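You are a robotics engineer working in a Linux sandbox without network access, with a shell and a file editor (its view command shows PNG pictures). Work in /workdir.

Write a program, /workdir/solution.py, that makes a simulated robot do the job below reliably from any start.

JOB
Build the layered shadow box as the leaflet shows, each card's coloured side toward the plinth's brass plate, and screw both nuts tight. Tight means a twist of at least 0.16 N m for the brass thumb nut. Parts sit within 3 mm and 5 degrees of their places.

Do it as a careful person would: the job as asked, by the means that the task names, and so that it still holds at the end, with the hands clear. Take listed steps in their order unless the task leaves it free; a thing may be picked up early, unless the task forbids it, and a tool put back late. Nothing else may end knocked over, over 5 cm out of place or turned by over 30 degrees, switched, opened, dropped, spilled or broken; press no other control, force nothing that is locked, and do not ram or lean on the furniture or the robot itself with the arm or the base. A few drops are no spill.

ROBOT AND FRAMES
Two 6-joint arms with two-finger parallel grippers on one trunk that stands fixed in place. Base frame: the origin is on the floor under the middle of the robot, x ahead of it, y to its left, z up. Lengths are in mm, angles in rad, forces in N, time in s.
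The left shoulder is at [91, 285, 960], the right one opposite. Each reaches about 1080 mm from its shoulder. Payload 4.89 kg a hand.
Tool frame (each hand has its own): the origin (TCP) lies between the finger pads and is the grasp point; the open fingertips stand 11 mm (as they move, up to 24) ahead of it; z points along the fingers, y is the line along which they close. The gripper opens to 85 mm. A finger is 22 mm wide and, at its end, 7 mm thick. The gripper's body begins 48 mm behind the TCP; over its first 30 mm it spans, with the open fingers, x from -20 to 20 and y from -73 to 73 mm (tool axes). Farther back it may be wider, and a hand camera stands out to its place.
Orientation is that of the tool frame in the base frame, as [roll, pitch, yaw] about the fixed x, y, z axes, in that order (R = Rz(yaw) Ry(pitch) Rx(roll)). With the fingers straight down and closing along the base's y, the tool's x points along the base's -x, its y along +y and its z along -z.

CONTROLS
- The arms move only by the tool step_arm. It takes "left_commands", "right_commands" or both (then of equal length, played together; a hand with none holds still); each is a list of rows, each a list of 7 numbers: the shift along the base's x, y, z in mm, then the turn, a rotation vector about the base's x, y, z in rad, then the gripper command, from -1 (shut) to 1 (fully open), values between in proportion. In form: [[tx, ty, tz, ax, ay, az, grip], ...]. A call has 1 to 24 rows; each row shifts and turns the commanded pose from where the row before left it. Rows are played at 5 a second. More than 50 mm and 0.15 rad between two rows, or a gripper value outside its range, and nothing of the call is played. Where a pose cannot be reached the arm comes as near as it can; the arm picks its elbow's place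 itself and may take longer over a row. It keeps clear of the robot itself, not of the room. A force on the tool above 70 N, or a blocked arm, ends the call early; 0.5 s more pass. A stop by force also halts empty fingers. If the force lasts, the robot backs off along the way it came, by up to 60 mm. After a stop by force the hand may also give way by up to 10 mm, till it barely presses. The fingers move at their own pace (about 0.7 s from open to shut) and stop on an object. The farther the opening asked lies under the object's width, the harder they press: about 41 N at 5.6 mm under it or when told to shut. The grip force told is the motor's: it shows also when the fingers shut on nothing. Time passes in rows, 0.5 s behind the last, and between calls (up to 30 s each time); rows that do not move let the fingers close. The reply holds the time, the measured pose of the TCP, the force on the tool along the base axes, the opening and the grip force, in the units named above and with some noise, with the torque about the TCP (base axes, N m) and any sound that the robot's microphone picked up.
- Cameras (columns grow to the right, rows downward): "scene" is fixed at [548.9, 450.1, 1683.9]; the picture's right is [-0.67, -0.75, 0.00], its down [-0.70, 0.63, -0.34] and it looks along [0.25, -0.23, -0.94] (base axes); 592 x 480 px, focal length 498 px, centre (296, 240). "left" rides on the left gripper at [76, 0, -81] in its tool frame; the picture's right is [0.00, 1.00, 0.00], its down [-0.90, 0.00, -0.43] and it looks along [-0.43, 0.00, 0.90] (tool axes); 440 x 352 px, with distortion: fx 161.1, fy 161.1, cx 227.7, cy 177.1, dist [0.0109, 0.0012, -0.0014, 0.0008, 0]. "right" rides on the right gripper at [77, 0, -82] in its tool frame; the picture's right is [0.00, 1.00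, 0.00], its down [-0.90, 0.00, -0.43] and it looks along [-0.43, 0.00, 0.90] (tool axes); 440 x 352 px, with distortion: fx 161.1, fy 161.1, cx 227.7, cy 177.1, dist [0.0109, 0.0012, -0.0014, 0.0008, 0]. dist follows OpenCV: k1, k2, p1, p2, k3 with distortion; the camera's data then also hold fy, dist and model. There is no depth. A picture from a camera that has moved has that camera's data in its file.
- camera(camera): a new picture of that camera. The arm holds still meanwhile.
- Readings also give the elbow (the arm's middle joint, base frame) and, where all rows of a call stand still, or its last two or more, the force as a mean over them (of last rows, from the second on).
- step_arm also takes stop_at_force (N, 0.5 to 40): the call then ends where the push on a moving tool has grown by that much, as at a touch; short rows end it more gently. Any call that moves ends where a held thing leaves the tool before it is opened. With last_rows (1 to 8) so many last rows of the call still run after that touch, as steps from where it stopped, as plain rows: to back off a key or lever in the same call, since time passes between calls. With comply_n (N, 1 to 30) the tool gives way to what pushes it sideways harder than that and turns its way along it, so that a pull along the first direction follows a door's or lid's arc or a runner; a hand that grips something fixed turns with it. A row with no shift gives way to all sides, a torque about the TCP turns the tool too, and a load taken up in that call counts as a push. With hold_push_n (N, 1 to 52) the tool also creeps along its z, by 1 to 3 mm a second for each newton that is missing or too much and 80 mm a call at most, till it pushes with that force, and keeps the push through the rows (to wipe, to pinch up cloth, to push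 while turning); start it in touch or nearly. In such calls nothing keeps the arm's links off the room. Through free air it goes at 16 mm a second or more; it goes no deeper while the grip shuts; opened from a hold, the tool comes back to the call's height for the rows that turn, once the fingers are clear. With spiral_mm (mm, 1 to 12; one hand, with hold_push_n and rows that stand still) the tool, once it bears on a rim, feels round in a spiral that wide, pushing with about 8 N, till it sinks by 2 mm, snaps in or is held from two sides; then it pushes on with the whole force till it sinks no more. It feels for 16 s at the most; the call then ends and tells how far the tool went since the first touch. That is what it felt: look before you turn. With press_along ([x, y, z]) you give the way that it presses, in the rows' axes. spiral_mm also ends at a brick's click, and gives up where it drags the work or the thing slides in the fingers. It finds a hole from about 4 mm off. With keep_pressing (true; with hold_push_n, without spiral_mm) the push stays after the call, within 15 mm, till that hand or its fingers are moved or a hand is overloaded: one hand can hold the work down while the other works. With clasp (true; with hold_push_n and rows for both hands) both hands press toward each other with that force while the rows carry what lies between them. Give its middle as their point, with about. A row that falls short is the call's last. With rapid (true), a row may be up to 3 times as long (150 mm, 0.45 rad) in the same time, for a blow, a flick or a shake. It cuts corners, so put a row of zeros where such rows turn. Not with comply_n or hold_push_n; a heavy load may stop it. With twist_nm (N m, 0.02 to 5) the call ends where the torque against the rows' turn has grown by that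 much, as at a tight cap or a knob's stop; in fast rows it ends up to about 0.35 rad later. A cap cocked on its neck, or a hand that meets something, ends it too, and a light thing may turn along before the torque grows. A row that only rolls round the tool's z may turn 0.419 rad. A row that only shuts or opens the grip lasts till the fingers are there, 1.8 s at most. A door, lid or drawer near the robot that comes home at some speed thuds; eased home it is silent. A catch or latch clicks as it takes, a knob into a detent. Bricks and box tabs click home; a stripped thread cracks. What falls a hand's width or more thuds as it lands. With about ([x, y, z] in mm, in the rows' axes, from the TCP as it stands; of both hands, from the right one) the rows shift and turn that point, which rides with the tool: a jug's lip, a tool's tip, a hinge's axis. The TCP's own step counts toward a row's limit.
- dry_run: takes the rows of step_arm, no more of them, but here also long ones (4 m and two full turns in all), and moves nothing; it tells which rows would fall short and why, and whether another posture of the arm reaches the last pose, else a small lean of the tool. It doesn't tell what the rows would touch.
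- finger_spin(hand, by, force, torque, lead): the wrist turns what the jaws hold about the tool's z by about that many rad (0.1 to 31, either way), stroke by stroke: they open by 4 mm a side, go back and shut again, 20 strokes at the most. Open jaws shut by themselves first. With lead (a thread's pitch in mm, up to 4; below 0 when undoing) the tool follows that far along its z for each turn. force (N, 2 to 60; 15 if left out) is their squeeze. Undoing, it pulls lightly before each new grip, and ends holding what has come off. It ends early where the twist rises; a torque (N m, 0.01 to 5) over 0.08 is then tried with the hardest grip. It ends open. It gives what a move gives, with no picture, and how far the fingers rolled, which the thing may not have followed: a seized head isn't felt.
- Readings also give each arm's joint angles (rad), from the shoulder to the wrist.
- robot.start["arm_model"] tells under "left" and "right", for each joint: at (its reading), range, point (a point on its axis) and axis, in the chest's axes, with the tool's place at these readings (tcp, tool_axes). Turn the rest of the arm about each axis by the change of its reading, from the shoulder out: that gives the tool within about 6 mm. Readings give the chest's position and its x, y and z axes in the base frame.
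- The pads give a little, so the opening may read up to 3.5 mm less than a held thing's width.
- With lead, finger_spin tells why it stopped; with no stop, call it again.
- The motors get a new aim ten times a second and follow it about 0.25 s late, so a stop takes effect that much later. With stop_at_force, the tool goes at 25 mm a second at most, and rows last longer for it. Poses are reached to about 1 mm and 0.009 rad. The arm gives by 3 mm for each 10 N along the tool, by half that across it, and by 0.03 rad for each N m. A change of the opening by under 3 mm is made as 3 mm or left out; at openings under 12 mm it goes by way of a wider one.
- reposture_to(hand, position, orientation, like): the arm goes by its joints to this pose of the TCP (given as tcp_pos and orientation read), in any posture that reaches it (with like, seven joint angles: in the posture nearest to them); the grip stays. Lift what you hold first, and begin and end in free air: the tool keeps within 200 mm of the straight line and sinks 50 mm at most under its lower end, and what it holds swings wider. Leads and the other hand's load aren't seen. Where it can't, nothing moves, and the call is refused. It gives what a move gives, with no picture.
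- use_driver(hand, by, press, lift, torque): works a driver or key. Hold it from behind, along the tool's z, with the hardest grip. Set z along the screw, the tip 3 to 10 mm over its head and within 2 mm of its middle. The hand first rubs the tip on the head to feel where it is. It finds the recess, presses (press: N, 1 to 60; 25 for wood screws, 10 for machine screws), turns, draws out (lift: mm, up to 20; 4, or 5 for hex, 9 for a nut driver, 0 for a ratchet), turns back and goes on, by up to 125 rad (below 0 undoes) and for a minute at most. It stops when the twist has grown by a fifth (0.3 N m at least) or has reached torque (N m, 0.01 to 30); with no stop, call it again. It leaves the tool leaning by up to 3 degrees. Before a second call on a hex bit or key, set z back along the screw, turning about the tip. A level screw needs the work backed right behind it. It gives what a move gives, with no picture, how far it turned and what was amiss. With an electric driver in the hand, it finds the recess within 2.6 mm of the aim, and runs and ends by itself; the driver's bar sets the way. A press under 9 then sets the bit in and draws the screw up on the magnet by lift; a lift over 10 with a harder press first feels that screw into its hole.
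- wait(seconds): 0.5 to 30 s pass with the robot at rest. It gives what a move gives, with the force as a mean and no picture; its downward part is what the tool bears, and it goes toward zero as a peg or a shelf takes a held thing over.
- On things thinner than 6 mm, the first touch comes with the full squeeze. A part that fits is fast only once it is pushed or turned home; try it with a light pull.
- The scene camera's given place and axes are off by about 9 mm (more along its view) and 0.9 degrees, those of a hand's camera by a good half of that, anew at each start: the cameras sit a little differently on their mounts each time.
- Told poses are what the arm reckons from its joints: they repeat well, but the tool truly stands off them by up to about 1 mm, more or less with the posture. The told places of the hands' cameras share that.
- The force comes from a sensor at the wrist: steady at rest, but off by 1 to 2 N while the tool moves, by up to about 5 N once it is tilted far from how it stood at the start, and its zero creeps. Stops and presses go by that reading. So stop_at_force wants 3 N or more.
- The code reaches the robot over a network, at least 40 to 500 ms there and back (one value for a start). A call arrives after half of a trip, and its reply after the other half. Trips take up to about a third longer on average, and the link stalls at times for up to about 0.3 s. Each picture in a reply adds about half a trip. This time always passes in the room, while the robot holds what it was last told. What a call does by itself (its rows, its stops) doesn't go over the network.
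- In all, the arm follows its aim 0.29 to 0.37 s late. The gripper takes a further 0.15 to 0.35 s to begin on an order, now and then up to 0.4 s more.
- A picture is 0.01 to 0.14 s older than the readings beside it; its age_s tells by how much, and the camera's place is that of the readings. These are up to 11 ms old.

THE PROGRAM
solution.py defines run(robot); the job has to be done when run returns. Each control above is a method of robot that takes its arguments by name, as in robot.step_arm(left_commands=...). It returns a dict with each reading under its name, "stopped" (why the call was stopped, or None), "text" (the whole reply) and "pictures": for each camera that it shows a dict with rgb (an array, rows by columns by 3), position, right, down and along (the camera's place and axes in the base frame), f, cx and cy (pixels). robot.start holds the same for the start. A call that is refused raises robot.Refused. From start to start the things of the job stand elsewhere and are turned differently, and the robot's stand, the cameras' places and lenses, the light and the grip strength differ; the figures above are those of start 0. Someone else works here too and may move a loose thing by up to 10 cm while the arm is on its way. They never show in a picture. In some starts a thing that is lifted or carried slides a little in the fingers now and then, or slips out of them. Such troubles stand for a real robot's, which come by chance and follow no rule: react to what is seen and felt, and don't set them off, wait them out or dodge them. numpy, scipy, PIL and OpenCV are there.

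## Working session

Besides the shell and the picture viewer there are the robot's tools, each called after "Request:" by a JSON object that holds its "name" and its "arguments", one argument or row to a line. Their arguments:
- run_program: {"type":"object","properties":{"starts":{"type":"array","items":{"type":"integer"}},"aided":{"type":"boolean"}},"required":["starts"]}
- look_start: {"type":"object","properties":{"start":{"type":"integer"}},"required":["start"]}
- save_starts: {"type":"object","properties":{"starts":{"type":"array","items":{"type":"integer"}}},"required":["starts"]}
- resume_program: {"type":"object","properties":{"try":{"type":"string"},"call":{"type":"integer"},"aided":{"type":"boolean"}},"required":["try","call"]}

Start 0 reads:
t: 0.0
left_tcp_pos: [470.3, 375.8, 1044.6]
left_orientation: [-3.141, 0.0, 3.142]
left_ft_force: [0.0, 0.0, 0.0]
left_wrist_torque: [0.0, 0.0, 0.0]
left_opening: 85.1
left_finger_force: 0.0
left_joint angles: [-0.223, -0.218, 0.0, 2.016, 1.798, 1.571, -0.223]
left_elbow: [-27.8, 392.8, 1375.1]
right_tcp_pos: [560.4, -15.6, 1032.1]
right_orientation: [-3.141, 0.002, -3.141]
right_ft_force: [0.0, 0.0, 0.0]
right_wrist_torque: [0.0, 0.0, 0.0]
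right_opening: 85.1
right_finger_force: 0.1
right_joint angles: [0.469, 0.351, 0.0, 1.438, 1.791, 1.571, 0.469]
right_elbow: [187.0, -348.2, 1358.8]
chest position: [-0.0, -0.2, 960.0]
chest axes: [[1.0, 0.0, 0.0], [0.0, 1.0, 0.0], [0.0, 0.0, 1.0]]
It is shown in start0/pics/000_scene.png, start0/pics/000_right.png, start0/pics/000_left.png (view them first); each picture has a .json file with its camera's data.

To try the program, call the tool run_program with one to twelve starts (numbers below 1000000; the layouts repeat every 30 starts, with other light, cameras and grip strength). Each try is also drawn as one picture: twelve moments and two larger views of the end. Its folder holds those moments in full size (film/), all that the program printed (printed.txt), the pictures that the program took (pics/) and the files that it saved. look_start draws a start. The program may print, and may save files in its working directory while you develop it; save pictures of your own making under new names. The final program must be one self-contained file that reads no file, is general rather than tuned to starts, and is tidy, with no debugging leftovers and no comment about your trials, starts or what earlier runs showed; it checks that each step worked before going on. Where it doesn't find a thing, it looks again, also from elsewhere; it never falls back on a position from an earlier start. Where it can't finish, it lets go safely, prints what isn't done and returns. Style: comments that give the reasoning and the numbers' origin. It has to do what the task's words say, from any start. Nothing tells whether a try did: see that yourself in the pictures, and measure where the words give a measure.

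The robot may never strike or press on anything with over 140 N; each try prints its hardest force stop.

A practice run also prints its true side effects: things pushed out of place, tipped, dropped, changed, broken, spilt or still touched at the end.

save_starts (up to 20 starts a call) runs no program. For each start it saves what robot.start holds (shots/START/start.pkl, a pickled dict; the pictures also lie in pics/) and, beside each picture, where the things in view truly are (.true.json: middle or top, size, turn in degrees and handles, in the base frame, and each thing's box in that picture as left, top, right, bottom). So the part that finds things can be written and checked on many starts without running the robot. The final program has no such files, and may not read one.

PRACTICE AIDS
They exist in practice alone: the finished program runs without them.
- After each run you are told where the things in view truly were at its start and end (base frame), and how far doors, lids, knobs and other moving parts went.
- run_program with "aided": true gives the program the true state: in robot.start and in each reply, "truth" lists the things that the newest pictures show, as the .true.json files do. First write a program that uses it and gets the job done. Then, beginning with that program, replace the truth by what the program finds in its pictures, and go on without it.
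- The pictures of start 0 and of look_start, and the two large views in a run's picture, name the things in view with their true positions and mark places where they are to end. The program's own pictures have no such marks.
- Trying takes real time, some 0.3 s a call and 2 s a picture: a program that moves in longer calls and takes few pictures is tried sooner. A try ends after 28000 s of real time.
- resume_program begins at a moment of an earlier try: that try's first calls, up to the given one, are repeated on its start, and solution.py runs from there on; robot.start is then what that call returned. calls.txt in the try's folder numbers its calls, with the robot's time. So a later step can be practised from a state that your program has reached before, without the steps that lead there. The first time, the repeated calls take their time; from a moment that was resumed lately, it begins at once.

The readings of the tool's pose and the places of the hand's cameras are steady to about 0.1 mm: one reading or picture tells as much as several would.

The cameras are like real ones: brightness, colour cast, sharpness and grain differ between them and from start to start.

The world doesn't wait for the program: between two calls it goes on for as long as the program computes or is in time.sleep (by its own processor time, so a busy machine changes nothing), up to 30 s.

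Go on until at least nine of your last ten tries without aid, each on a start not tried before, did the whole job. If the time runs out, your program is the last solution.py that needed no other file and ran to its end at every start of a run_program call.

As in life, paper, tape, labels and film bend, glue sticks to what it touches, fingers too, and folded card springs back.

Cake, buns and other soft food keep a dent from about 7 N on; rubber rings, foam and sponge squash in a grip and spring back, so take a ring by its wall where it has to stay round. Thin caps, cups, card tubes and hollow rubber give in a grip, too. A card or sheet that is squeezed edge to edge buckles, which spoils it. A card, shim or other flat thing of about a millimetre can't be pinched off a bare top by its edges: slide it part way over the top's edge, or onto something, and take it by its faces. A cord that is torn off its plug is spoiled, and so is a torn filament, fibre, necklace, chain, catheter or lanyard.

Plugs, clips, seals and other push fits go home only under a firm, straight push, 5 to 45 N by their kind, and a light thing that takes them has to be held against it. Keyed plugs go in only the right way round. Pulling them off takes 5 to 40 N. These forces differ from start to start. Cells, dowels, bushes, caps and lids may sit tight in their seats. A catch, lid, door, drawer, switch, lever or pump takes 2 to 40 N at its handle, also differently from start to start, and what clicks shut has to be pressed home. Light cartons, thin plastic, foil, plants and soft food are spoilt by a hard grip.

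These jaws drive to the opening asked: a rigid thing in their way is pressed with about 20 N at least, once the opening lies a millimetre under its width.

```bash
cd /workdir; ls -laR . | head -50; cat start0/pics/*.json; nproc; free -g; python3 -c "import cv2, scipy, numpy; print(cv2.__version__, scipy.__version__, numpy.__version__)"
```

```text
.:
total 16
drwxr-xr-x  4 agent agent 4096 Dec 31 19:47 .
drwxr-xr-x 22 root  root  4096 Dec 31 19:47 ..
drwxr-xr-x  2 agent agent 4096 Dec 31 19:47 pics
drwxr-xr-x  3 agent agent 4096 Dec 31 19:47 start0

./pics:
total 8
drwxr-xr-x 2 agent agent 4096 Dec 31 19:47 .
drwxr-xr-x 4 agent agent 4096 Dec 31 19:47 ..

./start0:
total 12
drwxr-xr-x 3 agent agent 4096 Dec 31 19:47 .
drwxr-xr-x 4 agent agent 4096 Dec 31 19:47 ..
drwxr-xr-x 2 agent agent 4096 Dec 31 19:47 pics

./start0/pics:
total 916
drwxr-xr-x 2 agent agent   4096 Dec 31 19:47 .
drwxr-xr-x 3 agent agent   4096 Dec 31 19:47 ..
-rw-r--r-- 1 agent agent    271 Jan  1  1970 000_left.json
-rw-r--r-- 1 agent agent 191640 Jan  1  1970 000_left.png
-rw-r--r-- 1 agent agent    271 Jan  1  1970 000_right.json
-rw-r--r-- 1 agent agent 206010 Jan  1  1970 000_right.png
-rw-r--r-- 1 agent agent    194 Jan  1  1970 000_scene.json
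-rw-r--r-- 1 agent agent 515024 Jan  1  1970 000_scene.png
{"position": [393.1, 375.8, 1125.1], "right": [-0.0011, 1.0, -0.0001], "down": [0.9024, 0.001, 0.4311], "along": [0.4311, 0.0004, -0.9024], "f": 161.1, "cx": 227.7, "cy": 177.1, "fy": 161.1, "dist": [0.0109, 0.0012, -0.0014, 0.0008, 0], "model": "radial", "age_s": 0.036}{"position": [484.1, -17.1, 1113.2], "right": [-0.0014, 1.0, 0.0004], "down": [0.9017, 0.0011, 0.4324], "along": [0.4324, 0.0009, -0.9017], "f": 161.1, "cx": 227.7, "cy": 177.1, "fy": 161.1, "dist": [0.0109, 0.0012, -0.0014, 0.0008, 0], "model": "radial", "age_s": 0.033}{"position": [548.9, 450.1, 1683.9], "right": [-0.666, -0.746, 0.0], "down": [-0.7021, 0.6268, -0.3379], "along": [0.2521, -0.225, -0.9412], "f": 497.7, "cx": 296.0, "cy": 240.0, "age_s": 0.031}2
               total        used        free      shared  buff/cache   available
Mem:               3           0           3           0           0           3
Swap:              0           0           0
4.12.0 1.16.1 2.3.5
```

View /workdir/start0/pics/000_scene.png

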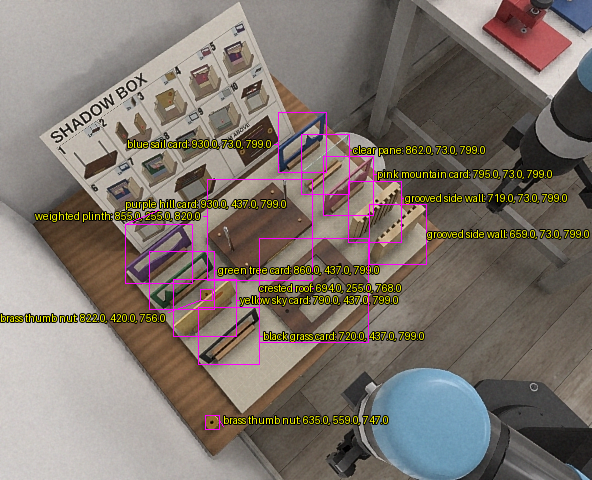

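View /workdir/start0/pics/000_right.png

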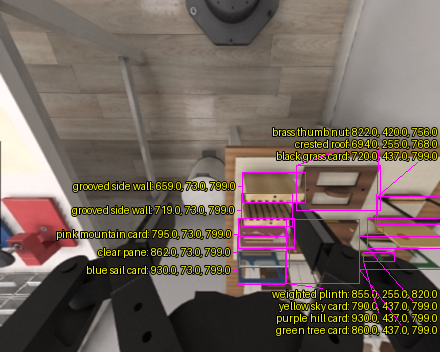

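View /workdir/start0/pics/000_left.png

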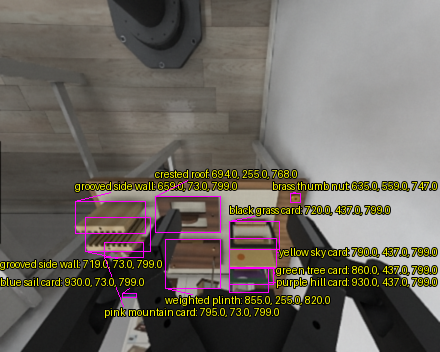

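Request:
{"name": "save_starts", "arguments": {
  "starts": [0,1,2,3,4,5,6,7,8,9,10,11,12,13,14,15,16,17,18,19]
}}

```text
shots/0: start.pkl, pics/000_scene.true.json, pics/000_right.true.json, pics/000_left.true.json
shots/1: start.pkl, pics/000_scene.true.json, pics/000_right.true.json, pics/000_left.true.json
shots/2: start.pkl, pics/000_scene.true.json, pics/000_right.true.json, pics/000_left.true.json
shots/3: start.pkl, pics/000_scene.true.json, pics/000_right.true.json, pics/000_left.true.json
shots/4: start.pkl, pics/000_scene.true.json, pics/000_right.true.json, pics/000_left.true.json
shots/5: start.pkl, pics/000_scene.true.json, pics/000_right.true.json, pics/000_left.true.json
shots/6: start.pkl, pics/000_scene.true.json, pics/000_right.true.json, pics/000_left.true.json
shots/7: start.pkl, pics/000_scene.true.json, pics/000_right.true.json, pics/000_left.true.json
shots/8: start.pkl, pics/000_scene.true.json, pics/000_right.true.json, pics/000_left.true.json
shots/9: start.pkl, pics/000_scene.true.json, pics/000_right.true.json, pics/000_left.true.json
shots/10: start.pkl, pics/000_scene.true.json, pics/000_right.true.json, pics/000_left.true.json
shots/11: start.pkl, pics/000_scene.true.json, pics/000_right.true.json, pics/000_left.true.json
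shots/12: start.pkl, pics/000_scene.true.json, pics/000_right.true.json, pics/000_left.true.json
shots/13: start.pkl, pics/000_scene.true.json, pics/000_right.true.json, pics/000_left.true.json
shots/14: start.pkl, pics/000_scene.true.json, pics/000_right.true.json, pics/000_left.true.json
shots/15: start.pkl, pics/000_scene.true.json, pics/000_right.true.json, pics/000_left.true.json
shots/16: start.pkl, pics/000_scene.true.json, pics/000_right.true.json, pics/000_left.true.json
shots/17: start.pkl, pics/000_scene.true.json, pics/000_right.true.json, pics/000_left.true.json
shots/18: start.pkl, pics/000_scene.true.json, pics/000_right.true.json, pics/000_left.true.json
shots/19: start.pkl, pics/000_scene.true.json, pics/000_right.true.json, pics/000_left.true.json
```

Request:
{"name": "save_starts", "arguments": {
  "starts": [20,21,22,23,24,25,26,27,28,29]
}}

```text
shots/20: start.pkl, pics/000_scene.true.json, pics/000_right.true.json, pics/000_left.true.json
shots/21: start.pkl, pics/000_scene.true.json, pics/000_right.true.json, pics/000_left.true.json
shots/22: start.pkl, pics/000_scene.true.json, pics/000_right.true.json, pics/000_left.true.json
shots/23: start.pkl, pics/000_scene.true.json, pics/000_right.true.json, pics/000_left.true.json
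shots/24: start.pkl, pics/000_scene.true.json, pics/000_right.true.json, pics/000_left.true.json
shots/25: start.pkl, pics/000_scene.true.json, pics/000_right.true.json, pics/000_left.true.json
shots/26: start.pkl, pics/000_scene.true.json, pics/000_right.true.json, pics/000_left.true.json
shots/27: start.pkl, pics/000_scene.true.json, pics/000_right.true.json, pics/000_left.true.json
shots/28: start.pkl, pics/000_scene.true.json, pics/000_right.true.json, pics/000_left.true.json
shots/29: start.pkl, pics/000_scene.true.json, pics/000_right.true.json, pics/000_left.true.json
```

```bash
cd /workdir; ls shots/0 shots/0/pics; cat shots/0/pics/000_scene.true.json; python3 -c "
import pickle
d=pickle.load(open('shots/0/start.pkl','rb'))
for k,v in d.items():
    if k=='pictures':
        for c,p in v.items(): print(c,{kk:(vv.shape if kk=='rgb' else vv) for kk,vv in p.items()})
    else: print(k,':',v)
"
python3 -c "
import cv2
im=cv2.imread('shots/0/pics/000_scene.png')
cv2.imwrite('/tmp/a.png',cv2.resize(im[0:460,20:460],None,fx=3,fy=3,interpolation=cv2.INTER_CUBIC))"
```

```text
shots/0:
pics
start.pkl

shots/0/pics:
000_left.json
000_left.png
000_left.true.json
000_right.json
000_right.png
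000_right.true.json
000_scene.json
000_scene.png
000_scene.true.json
{"time_s": 0.0, "things": [{"name": "weighted plinth", "centre": [855.0, 255.0, 820.0], "size": [176.0, 124.0, 141.0], "yaw": -90.0, "tilt": 0, "foot_top_z": [749.0, 890.0], "box": [207, 179, 312, 280]}, {"name": "grooved side wall", "centre": [719.0, 73.0, 799.0], "size": [20.0, 112.0, 101.0], "yaw": 180.0, "tilt": 0, "foot_top_z": [749.0, 850.0], "box": [348, 181, 401, 242]}, {"name": "grooved side wall", "centre": [659.0, 73.0, 799.0], "size": [20.0, 112.0, 101.0], "yaw": 0.0, "tilt": 0, "foot_top_z": [749.0, 850.0], "box": [369, 204, 426, 264]}, {"name": "yellow sky card", "centre": [790.0, 437.0, 799.0], "size": [124.0, 3.0, 100.0], "yaw": -90.0, "tilt": 0, "foot_top_z": [749.0, 849.0], "box": [173, 279, 236, 336]}, {"name": "pink mountain card", "centre": [795.0, 73.0, 799.0], "size": [124.0, 3.0, 100.0], "yaw": -90.0, "tilt": 0, "foot_top_z": [749.0, 849.0], "box": [323, 156, 373, 215]}, {"name": "purple hill card", "centre": [930.0, 437.0, 799.0], "size": [124.0, 3.0, 100.0], "yaw": -90.0, "tilt": 0, "foot_top_z": [749.0, 849.0], "box": [125, 224, 192, 283]}, {"name": "blue sail card", "centre": [930.0, 73.0, 799.0], "size": [124.0, 3.0, 100.0], "yaw": -90.0, "tilt": 0, "foot_top_z": [749.0, 849.0], "box": [278, 112, 326, 172]}, {"name": "green tree card", "centre": [860.0, 437.0, 799.0], "size": [124.0, 3.0, 100.0], "yaw": -90.0, "tilt": 0, "foot_top_z": [749.0, 849.0], "box": [149, 251, 214, 309]}, {"name": "black grass card", "centre": [720.0, 437.0, 799.0], "size": [124.0, 3.0, 100.0], "yaw": -90.0, "tilt": 0, "foot_top_z": [749.0, 849.0], "box": [198, 307, 259, 364]}, {"name": "clear pane", "centre": [862.0, 73.0, 799.0], "size": [124.0, 3.0, 100.0], "yaw": -90.0, "tilt": 0, "foot_top_z": [749.0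, 849.0], "box": [301, 134, 349, 193]}, {"name": "crested roof", "centre": [694.0, 255.0, 768.0], "size": [176.0, 124.0, 38.0], "yaw": -90.0, "tilt": 0, "foot_top_z": [749.0, 787.0], "box": [259, 238, 368, 342]}, {"name": "brass thumb nut", "centre": [635.0, 559.0, 747.0], "size": [24.0, 24.0, 15.0], "yaw": 175.0, "tilt": 0, "foot_top_z": [740.0, 755.0], "box": [205, 415, 219, 429]}, {"name": "brass thumb nut", "centre": [822.0, 420.0, 756.0], "size": [24.0, 24.0, 15.0], "yaw": 10.0, "tilt": 0, "foot_top_z": [749.0, 764.0], "box": [200, 289, 212, 300]}]}stopped : None
text : t: 0.0
left_tcp_pos: [470.3, 375.8, 1044.6]
left_orientation: [-3.141, 0.0, 3.142]
left_ft_force: [0.0, 0.0, 0.0]
left_wrist_torque: [0.0, 0.0, 0.0]
left_opening: 85.1
left_finger_force: 0.0
left_joint angles: [-0.223, -0.218, 0.0, 2.016, 1.798, 1.571, -0.223]
left_elbow: [-27.8, 392.8, 1375.1]
right_tcp_pos: [560.4, -15.6, 1032.1]
right_orientation: [-3.141, 0.002, -3.141]
right_ft_force: [0.0, 0.0, 0.0]
right_wrist_torque: [0.0, 0.0, 0.0]
right_opening: 85.1
right_finger_force: 0.1
right_joint angles: [0.469, 0.351, 0.0, 1.438, 1.791, 1.571, 0.469]
right_elbow: [187.0, -348.2, 1358.8]
chest position: [-0.0, -0.2, 960.0]
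chest axes: [[1.0, 0.0, 0.0], [0.0, 1.0, 0.0], [0.0, 0.0, 1.0]]
t : 0.0
left_tcp_pos : [470.3, 375.8, 1044.6]
left_orientation : [-3.141, 0.0, 3.142]
left_ft_force : [0.0, 0.0, 0.0]
left_wrist_torque : [0.0, 0.0, 0.0]
left_opening : 85.1
left_finger_force : 0.0
left_joint angles : [-0.223, -0.218, 0.0, 2.016, 1.798, 1.571, -0.223]
left_elbow : [-27.8, 392.8, 1375.1]
right_tcp_pos : [560.4, -15.6, 1032.1]
right_orientation : [-3.141, 0.002, -3.141]
right_ft_force : [0.0, 0.0, 0.0]
right_wrist_torque : [0.0, 0.0, 0.0]
right_opening : 85.1
right_finger_force : 0.1
right_joint angles : [0.469, 0.351, 0.0, 1.438, 1.791, 1.571, 0.469]
right_elbow : [187.0, -348.2, 1358.8]
chest position : [-0.0, -0.2, 960.0]
chest axes : [[1.0, 0.0, 0.0], [0.0, 1.0, 0.0], [0.0, 0.0, 1.0]]
scene {'position': array([ 548.9,  450.1, 1683.9]), 'right': array([-0.666, -0.746,  0.   ]), 'down': array([-0.7021,  0.6268, -0.3379]), 'along': array([ 0.2521, -0.225 , -0.9412]), 'f': 497.7, 'cx': 296.0, 'cy': 240.0, 'age_s': 0.031, 'rgb': (480, 592, 3)}
right {'position': array([ 484.1,  -17.1, 1113.2]), 'right': array([-1.4e-03,  1.0e+00,  4.0e-04]), 'down': array([0.9017, 0.0011, 0.4324]), 'along': array([ 4.324e-01,  9.000e-04, -9.017e-01]), 'f': 161.1, 'cx': 227.7, 'cy': 177.1, 'fy': 161.1, 'dist': array([ 0.0109,  0.0012, -0.0014,  0.0008,  0.    ]), 'model': 'radial', 'age_s': 0.033, 'rgb': (352, 440, 3)}
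left {'position': array([ 393.1,  375.8, 1125.1]), 'right': array([-1.1e-03,  1.0e+00, -1.0e-04]), 'down': array([0.9024, 0.001 , 0.4311]), 'along': array([ 4.311e-01,  4.000e-04, -9.024e-01]), 'f': 161.1, 'cx': 227.7, 'cy': 177.1, 'fy': 161.1, 'dist': array([ 0.0109,  0.0012, -0.0014,  0.0008,  0.    ]), 'model': 'radial', 'age_s': 0.036, 'rgb': (352, 440, 3)}
arm_model : {'left': {'at': [-0.2234, -0.21747, 0.0, 2.01551, 1.79769, 1.5708, -0.2234], 'range': [[-2.96706, 2.96706], [-1.65806, 1.95477], [0.0, 0.0], [0.03491, 2.86234], [-1.15192, 4.76475], [-2.96706, 2.96706], [-3.05433, 3.05433]], 'point': [[60.0, 420.0, 0.0], [90.6, 285.4, 0.0], [90.6, 285.4, 0.0], [-27.9, 392.9, 415.0], [344.6, 477.5, 326.7], [372.7, 353.6, 326.7], [470.2, 375.8, 226.6]], 'axis': [[0.0, 0.0, -1.0], [-0.2216, 0.9751, 0.0], [0.0, 0.0, 0.0], [-0.2216, 0.9751, 0.0], [0.2216, -0.9751, 0.0], [0.9751, 0.2216, -0.0004], [0.0004, 0.0001, 1.0]], 'slides': [False, False, False, False, False, False, False], 'tcp': [470.1, 375.8, 84.6], 'tool_axes': [[-1.0, 0.0, 0.0004], [0.0, 1.0, -0.0001], [-0.0004, -0.0001, -1.0]]}, 'right': {'at': [0.47002, 0.35151, 0.0, 1.43745, 1.79001, 1.57097, 0.46984], 'range': [[-2.96706, 2.96706], [-1.65806, 1.95477], [0.0, 0.0], [0.03491, 2.86234], [-1.15192, 4.76475], [-2.96706, 2.96706], [-3.05433, 3.05433]], 'point': [[60.0, -420.0, 0.0], [-2.5, -297.0, 0.0], [-2.5, -297.0, 0.0], [187.3, -347.5, 399.0], [528.5, -174.2, 314.2], [471.0, -61.0, 314.2], [560.2, -15.6, 214.3]], 'axis': [[0.0, 0.0, 1.0], [-0.4529, 0.8916, 0.0], [0.0, 0.0, 0.0], [-0.4529, 0.8916, 0.0], [0.4529, -0.8916, 0.0], [-0.8916, -0.4529, -0.001], [0.001, 0.0003, -1.0]], 'slides': [False, False, False, False, False, False, False], 'tcp': [560.4, -15.6, 72.2], 'tool_axes': [[-1.0, -0.0002, -0.001], [-0.0002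, 1.0, 0.0003], [0.001, 0.0003, -1.0]]}}
```

View /tmp/a.png

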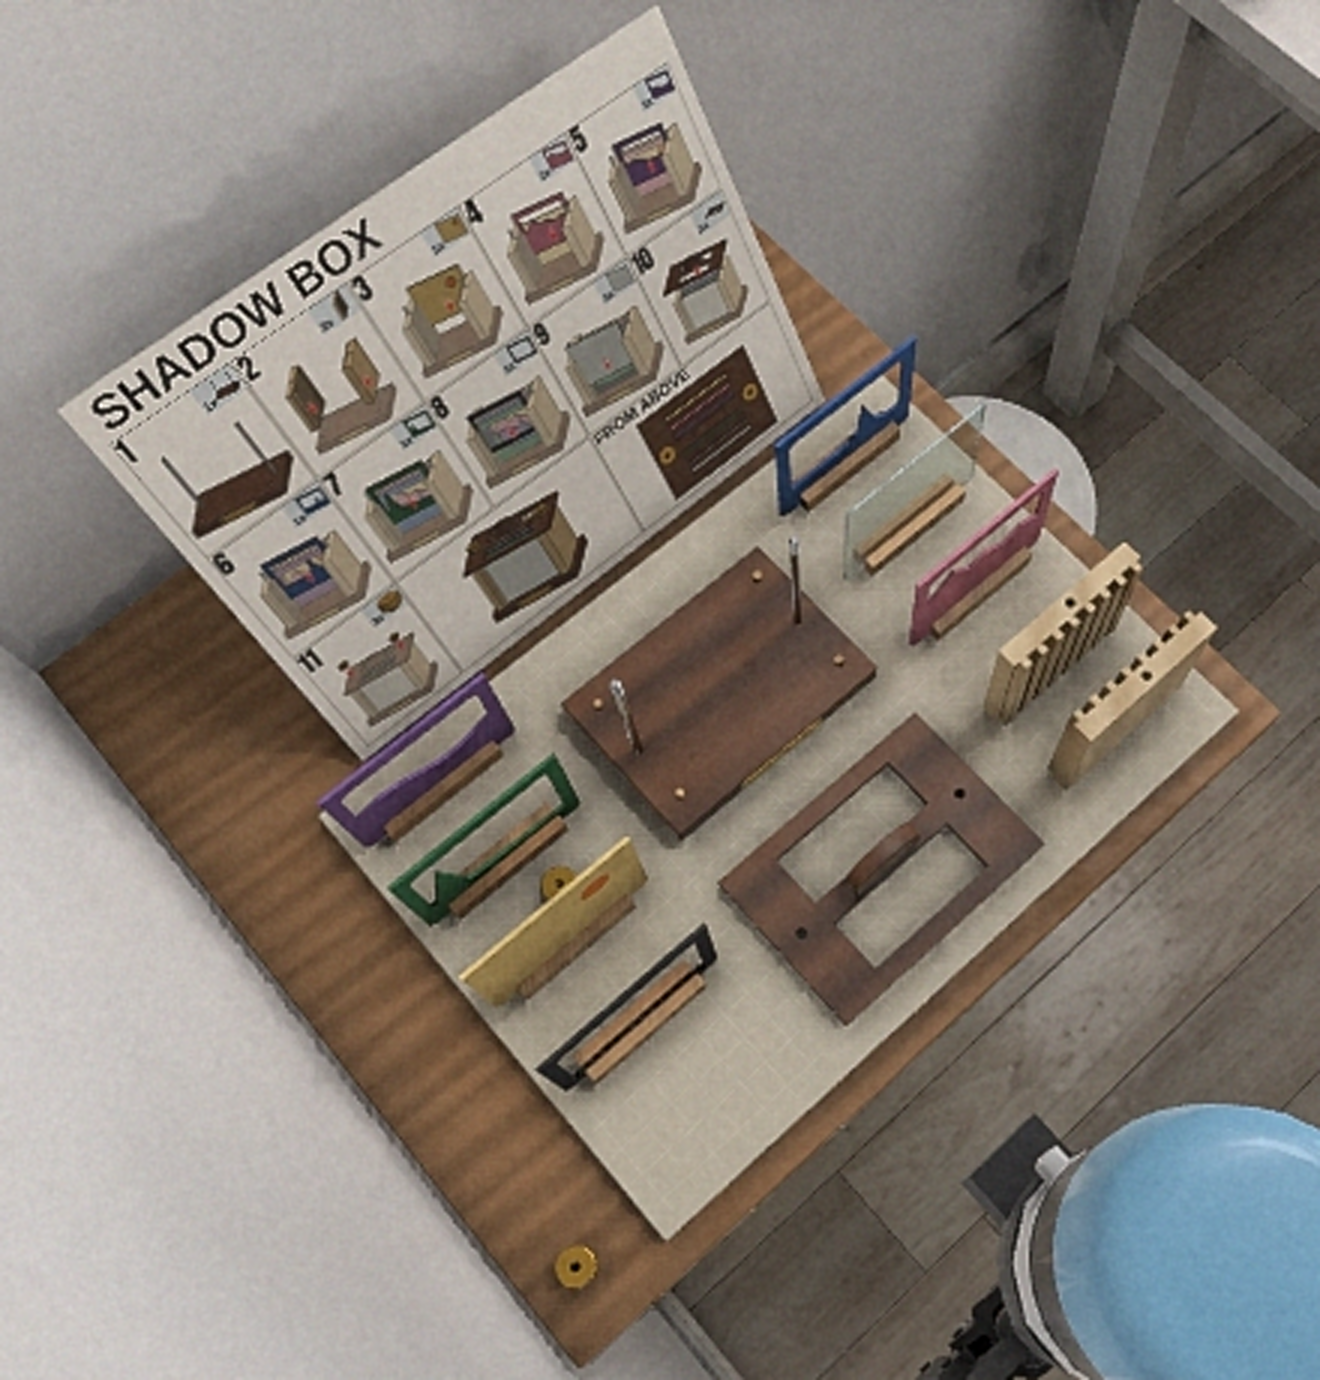

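```bash
cd /workdir; python3 -c "
import cv2,numpy as np
for k in range(5):
    ims=[cv2.imread(f'shots/{i}/pics/000_scene.png') for i in range(6*k,6*k+6)]
    for i,im in enumerate(ims): cv2.putText(im,str(6*k+i),(5,25),0,1,(0,0,255),2)
    cv2.imwrite(f'/tmp/m{k}.png',np.vstack([np.hstack(ims[:3]),np.hstack(ims[3:])]))
"
python3 -c "
import json,pickle
for i in range(30):
    d=pickle.load(open(f'shots/{i}/start.pkl','rb'))
    t=json.load(open(f'shots/{i}/pics/000_scene.true.json'))['things']
    print('---',i,d['left_tcp_pos'],d['right_tcp_pos'],d['chest position'],list(d['pictures']), d['pictures']['scene']['position'],d['pictures']['scene']['f'],d['pictures']['left']['f'])
    if i<8:
      for x in t: print('   ',x['name'],x['centre'],x['size'],x['yaw'],x['tilt'])
"
```

```text
--- 0 [470.3, 375.8, 1044.6] [560.4, -15.6, 1032.1] [-0.0, -0.2, 960.0] ['scene', 'right', 'left'] [ 548.9  450.1 1683.9] 497.7 161.1
    weighted plinth [855.0, 255.0, 820.0] [176.0, 124.0, 141.0] -90.0 0
    grooved side wall [719.0, 73.0, 799.0] [20.0, 112.0, 101.0] 180.0 0
    grooved side wall [659.0, 73.0, 799.0] [20.0, 112.0, 101.0] 0.0 0
    yellow sky card [790.0, 437.0, 799.0] [124.0, 3.0, 100.0] -90.0 0
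    pink mountain card [795.0, 73.0, 799.0] [124.0, 3.0, 100.0] -90.0 0
    purple hill card [930.0, 437.0, 799.0] [124.0, 3.0, 100.0] -90.0 0
    blue sail card [930.0, 73.0, 799.0] [124.0, 3.0, 100.0] -90.0 0
    green tree card [860.0, 437.0, 799.0] [124.0, 3.0, 100.0] -90.0 0
    black grass card [720.0, 437.0, 799.0] [124.0, 3.0, 100.0] -90.0 0
    clear pane [862.0, 73.0, 799.0] [124.0, 3.0, 100.0] -90.0 0
    crested roof [694.0, 255.0, 768.0] [176.0, 124.0, 38.0] -90.0 0
    brass thumb nut [635.0, 559.0, 747.0] [24.0, 24.0, 15.0] 175.0 0
    brass thumb nut [822.0, 420.0, 756.0] [24.0, 24.0, 15.0] 10.0 0
--- 1 [516.4, 415.5, 1042.9] [589.6, -66.1, 1018.2] [0.0, 0.0, 959.9] ['scene', 'right', 'left'] [ 447.3  299.4 1655.9] 659.4 161.1
    weighted plinth [855.0, 255.0, 820.0] [176.0, 124.0, 141.0] -90.0 0
    grooved side wall [719.0, 73.0, 799.0] [20.0, 112.0, 101.0] 180.0 0
    grooved side wall [659.0, 73.0, 799.0] [20.0, 112.0, 101.0] 0.0 0
    yellow sky card [790.0, 437.0, 799.0] [124.0, 3.0, 100.0] -90.0 0
    pink mountain card [795.0, 73.0, 799.0] [124.0, 3.0, 100.0] -90.0 0
    purple hill card [930.0, 437.0, 799.0] [124.0, 3.0, 100.0] -90.0 0
    blue sail card [930.0, 73.0, 799.0] [124.0, 3.0, 100.0] -90.0 0
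    green tree card [860.0, 437.0, 799.0] [124.0, 3.0, 100.0] -90.0 0
    black grass card [720.0, 437.0, 799.0] [124.0, 3.0, 100.0] -90.0 0
    clear pane [862.0, 73.0, 799.0] [124.0, 3.0, 100.0] -90.0 0
    crested roof [694.0, 255.0, 768.0] [176.0, 124.0, 38.0] -90.0 0
    brass thumb nut [828.0, 525.0, 752.0] [24.0, 24.0, 15.0] 175.0 90
    brass thumb nut [825.0, 381.0, 756.0] [24.0, 24.0, 15.0] 149.0 0
    cream project board [790.0, 255.0, 754.0] [510.0, 360.0, 29.0] -90.0 0
--- 2 [439.1, 348.0, 1055.5] [623.0, -87.4, 1039.0] [0.2, -0.0, 960.0] ['scene', 'right', 'left'] [ 464.7  217.1 1749.6] 659.4 161.1
    weighted plinth [855.0, 255.0, 820.0] [176.0, 124.0, 141.0] -90.0 0
    grooved side wall [719.0, 73.0, 799.0] [20.0, 112.0, 101.0] 180.0 0
    grooved side wall [659.0, 73.0, 799.0] [20.0, 112.0, 101.0] 0.0 0
    yellow sky card [790.0, 437.0, 799.0] [124.0, 3.0, 100.0] -90.0 0
    pink mountain card [795.0, 73.0, 799.0] [124.0, 3.0, 100.0] -90.0 0
    purple hill card [930.0, 437.0, 799.0] [124.0, 3.0, 100.0] -90.0 0
    blue sail card [930.0, 73.0, 799.0] [124.0, 3.0, 100.0] -90.0 0
    green tree card [860.0, 437.0, 799.0] [124.0, 3.0, 100.0] -90.0 0
    black grass card [720.0, 437.0, 799.0] [124.0, 3.0, 100.0] -90.0 0
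    clear pane [862.0, 73.0, 799.0] [124.0, 3.0, 100.0] -90.0 0
    crested roof [694.0, 255.0, 768.0] [176.0, 124.0, 38.0] -90.0 0
    brass thumb nut [960.0, 498.0, 756.0] [24.0, 24.0, 15.0] -178.0 0
    brass thumb nut [643.0, 509.0, 756.0] [24.0, 24.0, 15.0] 99.0 0
--- 3 [433.1, 355.3, 1033.0] [560.4, -31.1, 1017.9] [-0.0, -0.0, 960.1] ['scene', 'right', 'left'] [ 608.7 -302.3 1467.5] 611.5 161.1
    weighted plinth [855.0, 255.0, 820.0] [176.0, 124.0, 141.0] -90.0 0
    grooved side wall [719.0, 73.0, 799.0] [20.0, 112.0, 101.0] 180.0 0
    grooved side wall [659.0, 73.0, 799.0] [20.0, 112.0, 101.0] 0.0 0
    yellow sky card [790.0, 437.0, 799.0] [124.0, 3.0, 100.0] -90.0 0
    pink mountain card [795.0, 73.0, 799.0] [124.0, 3.0, 100.0] -90.0 0
    purple hill card [930.0, 437.0, 799.0] [124.0, 3.0, 100.0] -90.0 0
    blue sail card [930.0, 73.0, 799.0] [124.0, 3.0, 100.0] -90.0 0
    green tree card [860.0, 437.0, 799.0] [124.0, 3.0, 100.0] -90.0 0
    black grass card [720.0, 437.0, 799.0] [124.0, 3.0, 100.0] -90.0 0
    clear pane [862.0, 73.0, 799.0] [124.0, 3.0, 100.0] -90.0 0
    crested roof [694.0, 255.0, 768.0] [176.0, 124.0, 38.0] -90.0 0
    brass thumb nut [600.0, 323.0, 749.0] [24.0, 24.0, 15.0] 92.0 27
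    brass thumb nut [655.0, 560.0, 747.0] [24.0, 24.0, 15.0] -111.0 0
--- 4 [484.8, 375.1, 1083.1] [558.4, -46.2, 1063.7] [-0.2, 0.1, 960.0] ['scene', 'right', 'left'] [ 583.3  241.6 1731.7] 659.4 161.1
    weighted plinth [855.0, 255.0, 820.0] [176.0, 124.0, 141.0] -90.0 0
    grooved side wall [719.0, 73.0, 799.0] [20.0, 112.0, 101.0] 180.0 0
    grooved side wall [659.0, 73.0, 799.0] [20.0, 112.0, 101.0] 0.0 0
    yellow sky card [790.0, 437.0, 799.0] [124.0, 3.0, 100.0] -90.0 0
    pink mountain card [795.0, 73.0, 799.0] [124.0, 3.0, 100.0] -90.0 0
    purple hill card [930.0, 437.0, 799.0] [124.0, 3.0, 100.0] -90.0 0
    blue sail card [930.0, 73.0, 799.0] [124.0, 3.0, 100.0] -90.0 0
    green tree card [860.0, 437.0, 799.0] [124.0, 3.0, 100.0] -90.0 0
    black grass card [720.0, 437.0, 799.0] [124.0, 3.0, 100.0] -90.0 0
    clear pane [862.0, 73.0, 799.0] [124.0, 3.0, 100.0] -90.0 0
    crested roof [694.0, 255.0, 768.0] [176.0, 124.0, 38.0] -90.0 0
    brass thumb nut [818.0, 557.0, 747.0] [24.0, 24.0, 15.0] 111.0 0
    brass thumb nut [601.0, 510.0, 749.0] [24.0, 24.0, 15.0] 160.0 22
--- 5 [540.5, 343.0, 1047.8] [559.1, -40.5, 1091.4] [0.1, -0.0, 960.2] ['scene', 'right', 'left'] [ 514.3 -430.6 1325.8] 659.4 161.1
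    weighted plinth [855.0, 255.0, 820.0] [176.0, 124.0, 141.0] -90.0 0
    grooved side wall [719.0, 73.0, 799.0] [20.0, 112.0, 101.0] 180.0 0
    grooved side wall [659.0, 73.0, 799.0] [20.0, 112.0, 101.0] 0.0 0
    yellow sky card [790.0, 437.0, 799.0] [124.0, 3.0, 100.0] -90.0 0
    pink mountain card [795.0, 73.0, 799.0] [124.0, 3.0, 100.0] -90.0 0
    purple hill card [930.0, 437.0, 799.0] [124.0, 3.0, 100.0] -90.0 0
    blue sail card [930.0, 73.0, 799.0] [124.0, 3.0, 100.0] -90.0 0
    green tree card [860.0, 437.0, 799.0] [124.0, 3.0, 100.0] -90.0 0
    black grass card [720.0, 437.0, 799.0] [124.0, 3.0, 100.0] -90.0 0
    clear pane [862.0, 73.0, 799.0] [124.0, 3.0, 100.0] -90.0 0
    crested roof [694.0, 255.0, 768.0] [176.0, 124.0, 38.0] -90.0 0
    brass thumb nut [747.0, 552.0, 747.0] [24.0, 24.0, 15.0] -16.0 0
    brass thumb nut [615.0, 138.0, 756.0] [24.0, 24.0, 15.0] -53.0 0
    cream project board [790.0, 255.0, 754.0] [510.0, 360.0, 29.0] -90.0 0
--- 6 [394.4, 399.0, 1024.0] [560.2, -12.4, 1058.8] [-0.1, -0.1, 959.7] ['scene', 'right', 'left'] [ 426.5  415.2 1745.1] 640.9 161.1
    weighted plinth [855.0, 255.0, 820.0] [176.0, 124.0, 141.0] -90.0 0
    grooved side wall [719.0, 73.0, 799.0] [20.0, 112.0, 101.0] 180.0 0
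    grooved side wall [659.0, 73.0, 799.0] [20.0, 112.0, 101.0] 0.0 0
    yellow sky card [790.0, 437.0, 799.0] [124.0, 3.0, 100.0] -90.0 0
    pink mountain card [795.0, 73.0, 799.0] [124.0, 3.0, 100.0] -90.0 0
    purple hill card [930.0, 437.0, 799.0] [124.0, 3.0, 100.0] -90.0 0
    blue sail card [930.0, 73.0, 799.0] [124.0, 3.0, 100.0] -90.0 0
    green tree card [860.0, 437.0, 799.0] [124.0, 3.0, 100.0] -90.0 0
    black grass card [720.0, 437.0, 799.0] [124.0, 3.0, 100.0] -90.0 0
    clear pane [862.0, 73.0, 799.0] [124.0, 3.0, 100.0] -90.0 0
    crested roof [694.0, 255.0, 768.0] [176.0, 124.0, 38.0] -90.0 0
    brass thumb nut [1017.0, 530.0, 747.0] [24.0, 24.0, 15.0] 109.0 0
    brass thumb nut [902.0, 475.0, 756.0] [24.0, 24.0, 15.0] -3.0 0
--- 7 [469.6, 371.8, 1070.7] [551.8, -97.3, 1069.6] [-0.1, -0.1, 960.0] ['scene', 'right', 'left'] [ 576.9 -322.7 1532.5] 659.4 161.1
    weighted plinth [855.0, 255.0, 820.0] [176.0, 124.0, 141.0] -90.0 0
    grooved side wall [719.0, 73.0, 799.0] [20.0, 112.0, 101.0] 180.0 0
    grooved side wall [659.0, 73.0, 799.0] [20.0, 112.0, 101.0] 0.0 0
    yellow sky card [790.0, 437.0, 799.0] [124.0, 3.0, 100.0] -90.0 0
    pink mountain card [795.0, 73.0, 799.0] [124.0, 3.0, 100.0] -90.0 0
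    purple hill card [930.0, 437.0, 799.0] [124.0, 3.0, 100.0] -90.0 0
    blue sail card [930.0, 73.0, 799.0] [124.0, 3.0, 100.0] -90.0 0
    green tree card [860.0, 437.0, 799.0] [124.0, 3.0, 100.0] -90.0 0
    black grass card [720.0, 437.0, 799.0] [124.0, 3.0, 100.0] -90.0 0
    clear pane [862.0, 73.0, 799.0] [124.0, 3.0, 100.0] -90.0 0
    crested roof [694.0, 255.0, 768.0] [176.0, 124.0, 38.0] -90.0 0
    brass thumb nut [647.0, 523.0, 747.0] [24.0, 24.0, 15.0] 152.0 0
    brass thumb nut [894.0, 442.0, 756.0] [24.0, 24.0, 15.0] 12.0 0
--- 8 [506.2, 463.0, 1036.8] [560.9, 14.4, 1034.1] [0.1, -0.1, 960.0] ['scene', 'right', 'left'] [ 565.4 -214.  1502.5] 641.7 161.1
--- 9 [523.6, 483.9, 1064.9] [559.0, -38.3, 1053.5] [0.1, 0.1, 960.0] ['scene', 'right', 'left'] [ 572.1   76.3 1709.1] 656.3 161.1
--- 10 [455.2, 327.1, 1034.4] [557.9, -48.3, 1080.8] [0.1, 0.1, 960.2] ['scene', 'right', 'left'] [ 555.9 -306.9 1500.2] 644.2 161.1
--- 11 [486.3, 397.0, 1064.7] [553.7, -88.2, 1033.5] [-0.1, 0.1, 960.1] ['scene', 'right', 'left'] [ 530.2 -272.9 1538.1] 645.1 161.1
--- 12 [475.7, 438.6, 995.2] [553.4, -88.6, 1016.7] [-0.0, -0.0, 960.0] ['scene', 'right', 'left'] [ 516.7 -213.4 1586.4] 643.2 161.1
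--- 13 [454.3, 497.2, 1007.3] [474.3, 0.7, 1098.0] [0.0, 0.0, 960.0] ['scene', 'right', 'left'] [ 557.  -306.7 1515.6] 659.4 161.1
--- 14 [408.7, 383.9, 1064.7] [557.7, -49.8, 1098.3] [0.2, -0.1, 960.0] ['scene', 'right', 'left'] [ 442.2  193.1 1701.4] 659.4 161.1
--- 15 [477.7, 421.9, 1048.3] [556.9, -56.7, 1091.4] [-0.0, -0.0, 960.0] ['scene', 'right', 'left'] [ 564.2 -223.6 1585.3] 621.2 161.1
--- 16 [437.7, 476.1, 1035.6] [556.9, -62.6, 1028.2] [0.0, -0.1, 960.0] ['scene', 'right', 'left'] [ 579.8  230.  1747.5] 659.4 161.1
--- 17 [497.8, 347.0, 1075.2] [551.1, -105.3, 1007.9] [0.1, 0.1, 960.0] ['scene', 'right', 'left'] [ 575.7 -279.5 1605.6] 659.4 161.1
--- 18 [472.4, 402.9, 1033.6] [553.7, -86.7, 1035.5] [-0.1, -0.0, 960.0] ['scene', 'right', 'left'] [ 536.5 -329.6 1492.5] 659.4 161.1
--- 19 [465.2, 551.8, 1016.6] [559.3, -30.6, 1063.4] [0.0, 0.0, 960.0] ['scene', 'right', 'left'] [ 557.4   18.3 1691.8] 655.0 161.1
--- 20 [448.6, 335.7, 1096.3] [560.2, -4.0, 1028.8] [-0.1, -0.2, 960.1] ['scene', 'right', 'left'] [ 524.7 -186.2 1603.2] 638.2 161.1
--- 21 [455.4, 409.3, 1084.5] [560.1, -12.3, 1051.5] [-0.0, 0.0, 959.9] ['scene', 'right', 'left'] [ 600.6 -277.9 1504.7] 612.2 161.1
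--- 22 [454.3, 328.3, 1006.1] [556.4, -67.4, 1092.5] [0.2, -0.1, 960.0] ['scene', 'right', 'left'] [ 577.2  -42.5 1690.3] 628.7 161.1
--- 23 [475.3, 410.9, 1067.2] [557.5, -56.2, 1033.0] [-0.1, 0.0, 959.9] ['scene', 'right', 'left'] [ 605.  -224.6 1564.8] 610.1 161.1
--- 24 [430.9, 441.7, 1010.6] [556.1, -68.5, 1049.9] [-0.0, -0.1, 959.9] ['scene', 'right', 'left'] [ 227.7 -655.4 1472.8] 659.4 161.1
--- 25 [446.4, 338.9, 1075.6] [614.0, -114.9, 1057.4] [-0.0, 0.0, 959.9] ['scene', 'right', 'left'] [ 531.2  279.5 1730.9] 655.4 161.1
--- 26 [452.4, 331.4, 1068.7] [552.5, -96.0, 1055.9] [0.2, -0.2, 959.9] ['scene', 'right', 'left'] [ 409.8  356.4 2045.1] 659.4 161.1
--- 27 [604.1, 473.8, 1011.2] [556.5, -68.9, 1030.2] [-0.0, 0.1, 960.1] ['scene', 'right', 'left'] [ 456.4 -398.4 1878.6] 659.4 161.1
--- 28 [453.9, 328.8, 1055.5] [581.7, -121.9, 1076.6] [0.0, 0.0, 959.9] ['scene', 'right', 'left'] [ 527.3   56.7 1716.5] 655.5 161.1
--- 29 [524.1, 406.2, 1080.4] [556.4, -65.3, 1071.6] [0.1, -0.0, 960.0] ['scene', 'right', 'left'] [ 570.3 -282.2 1544.7] 641.9 161.1
```

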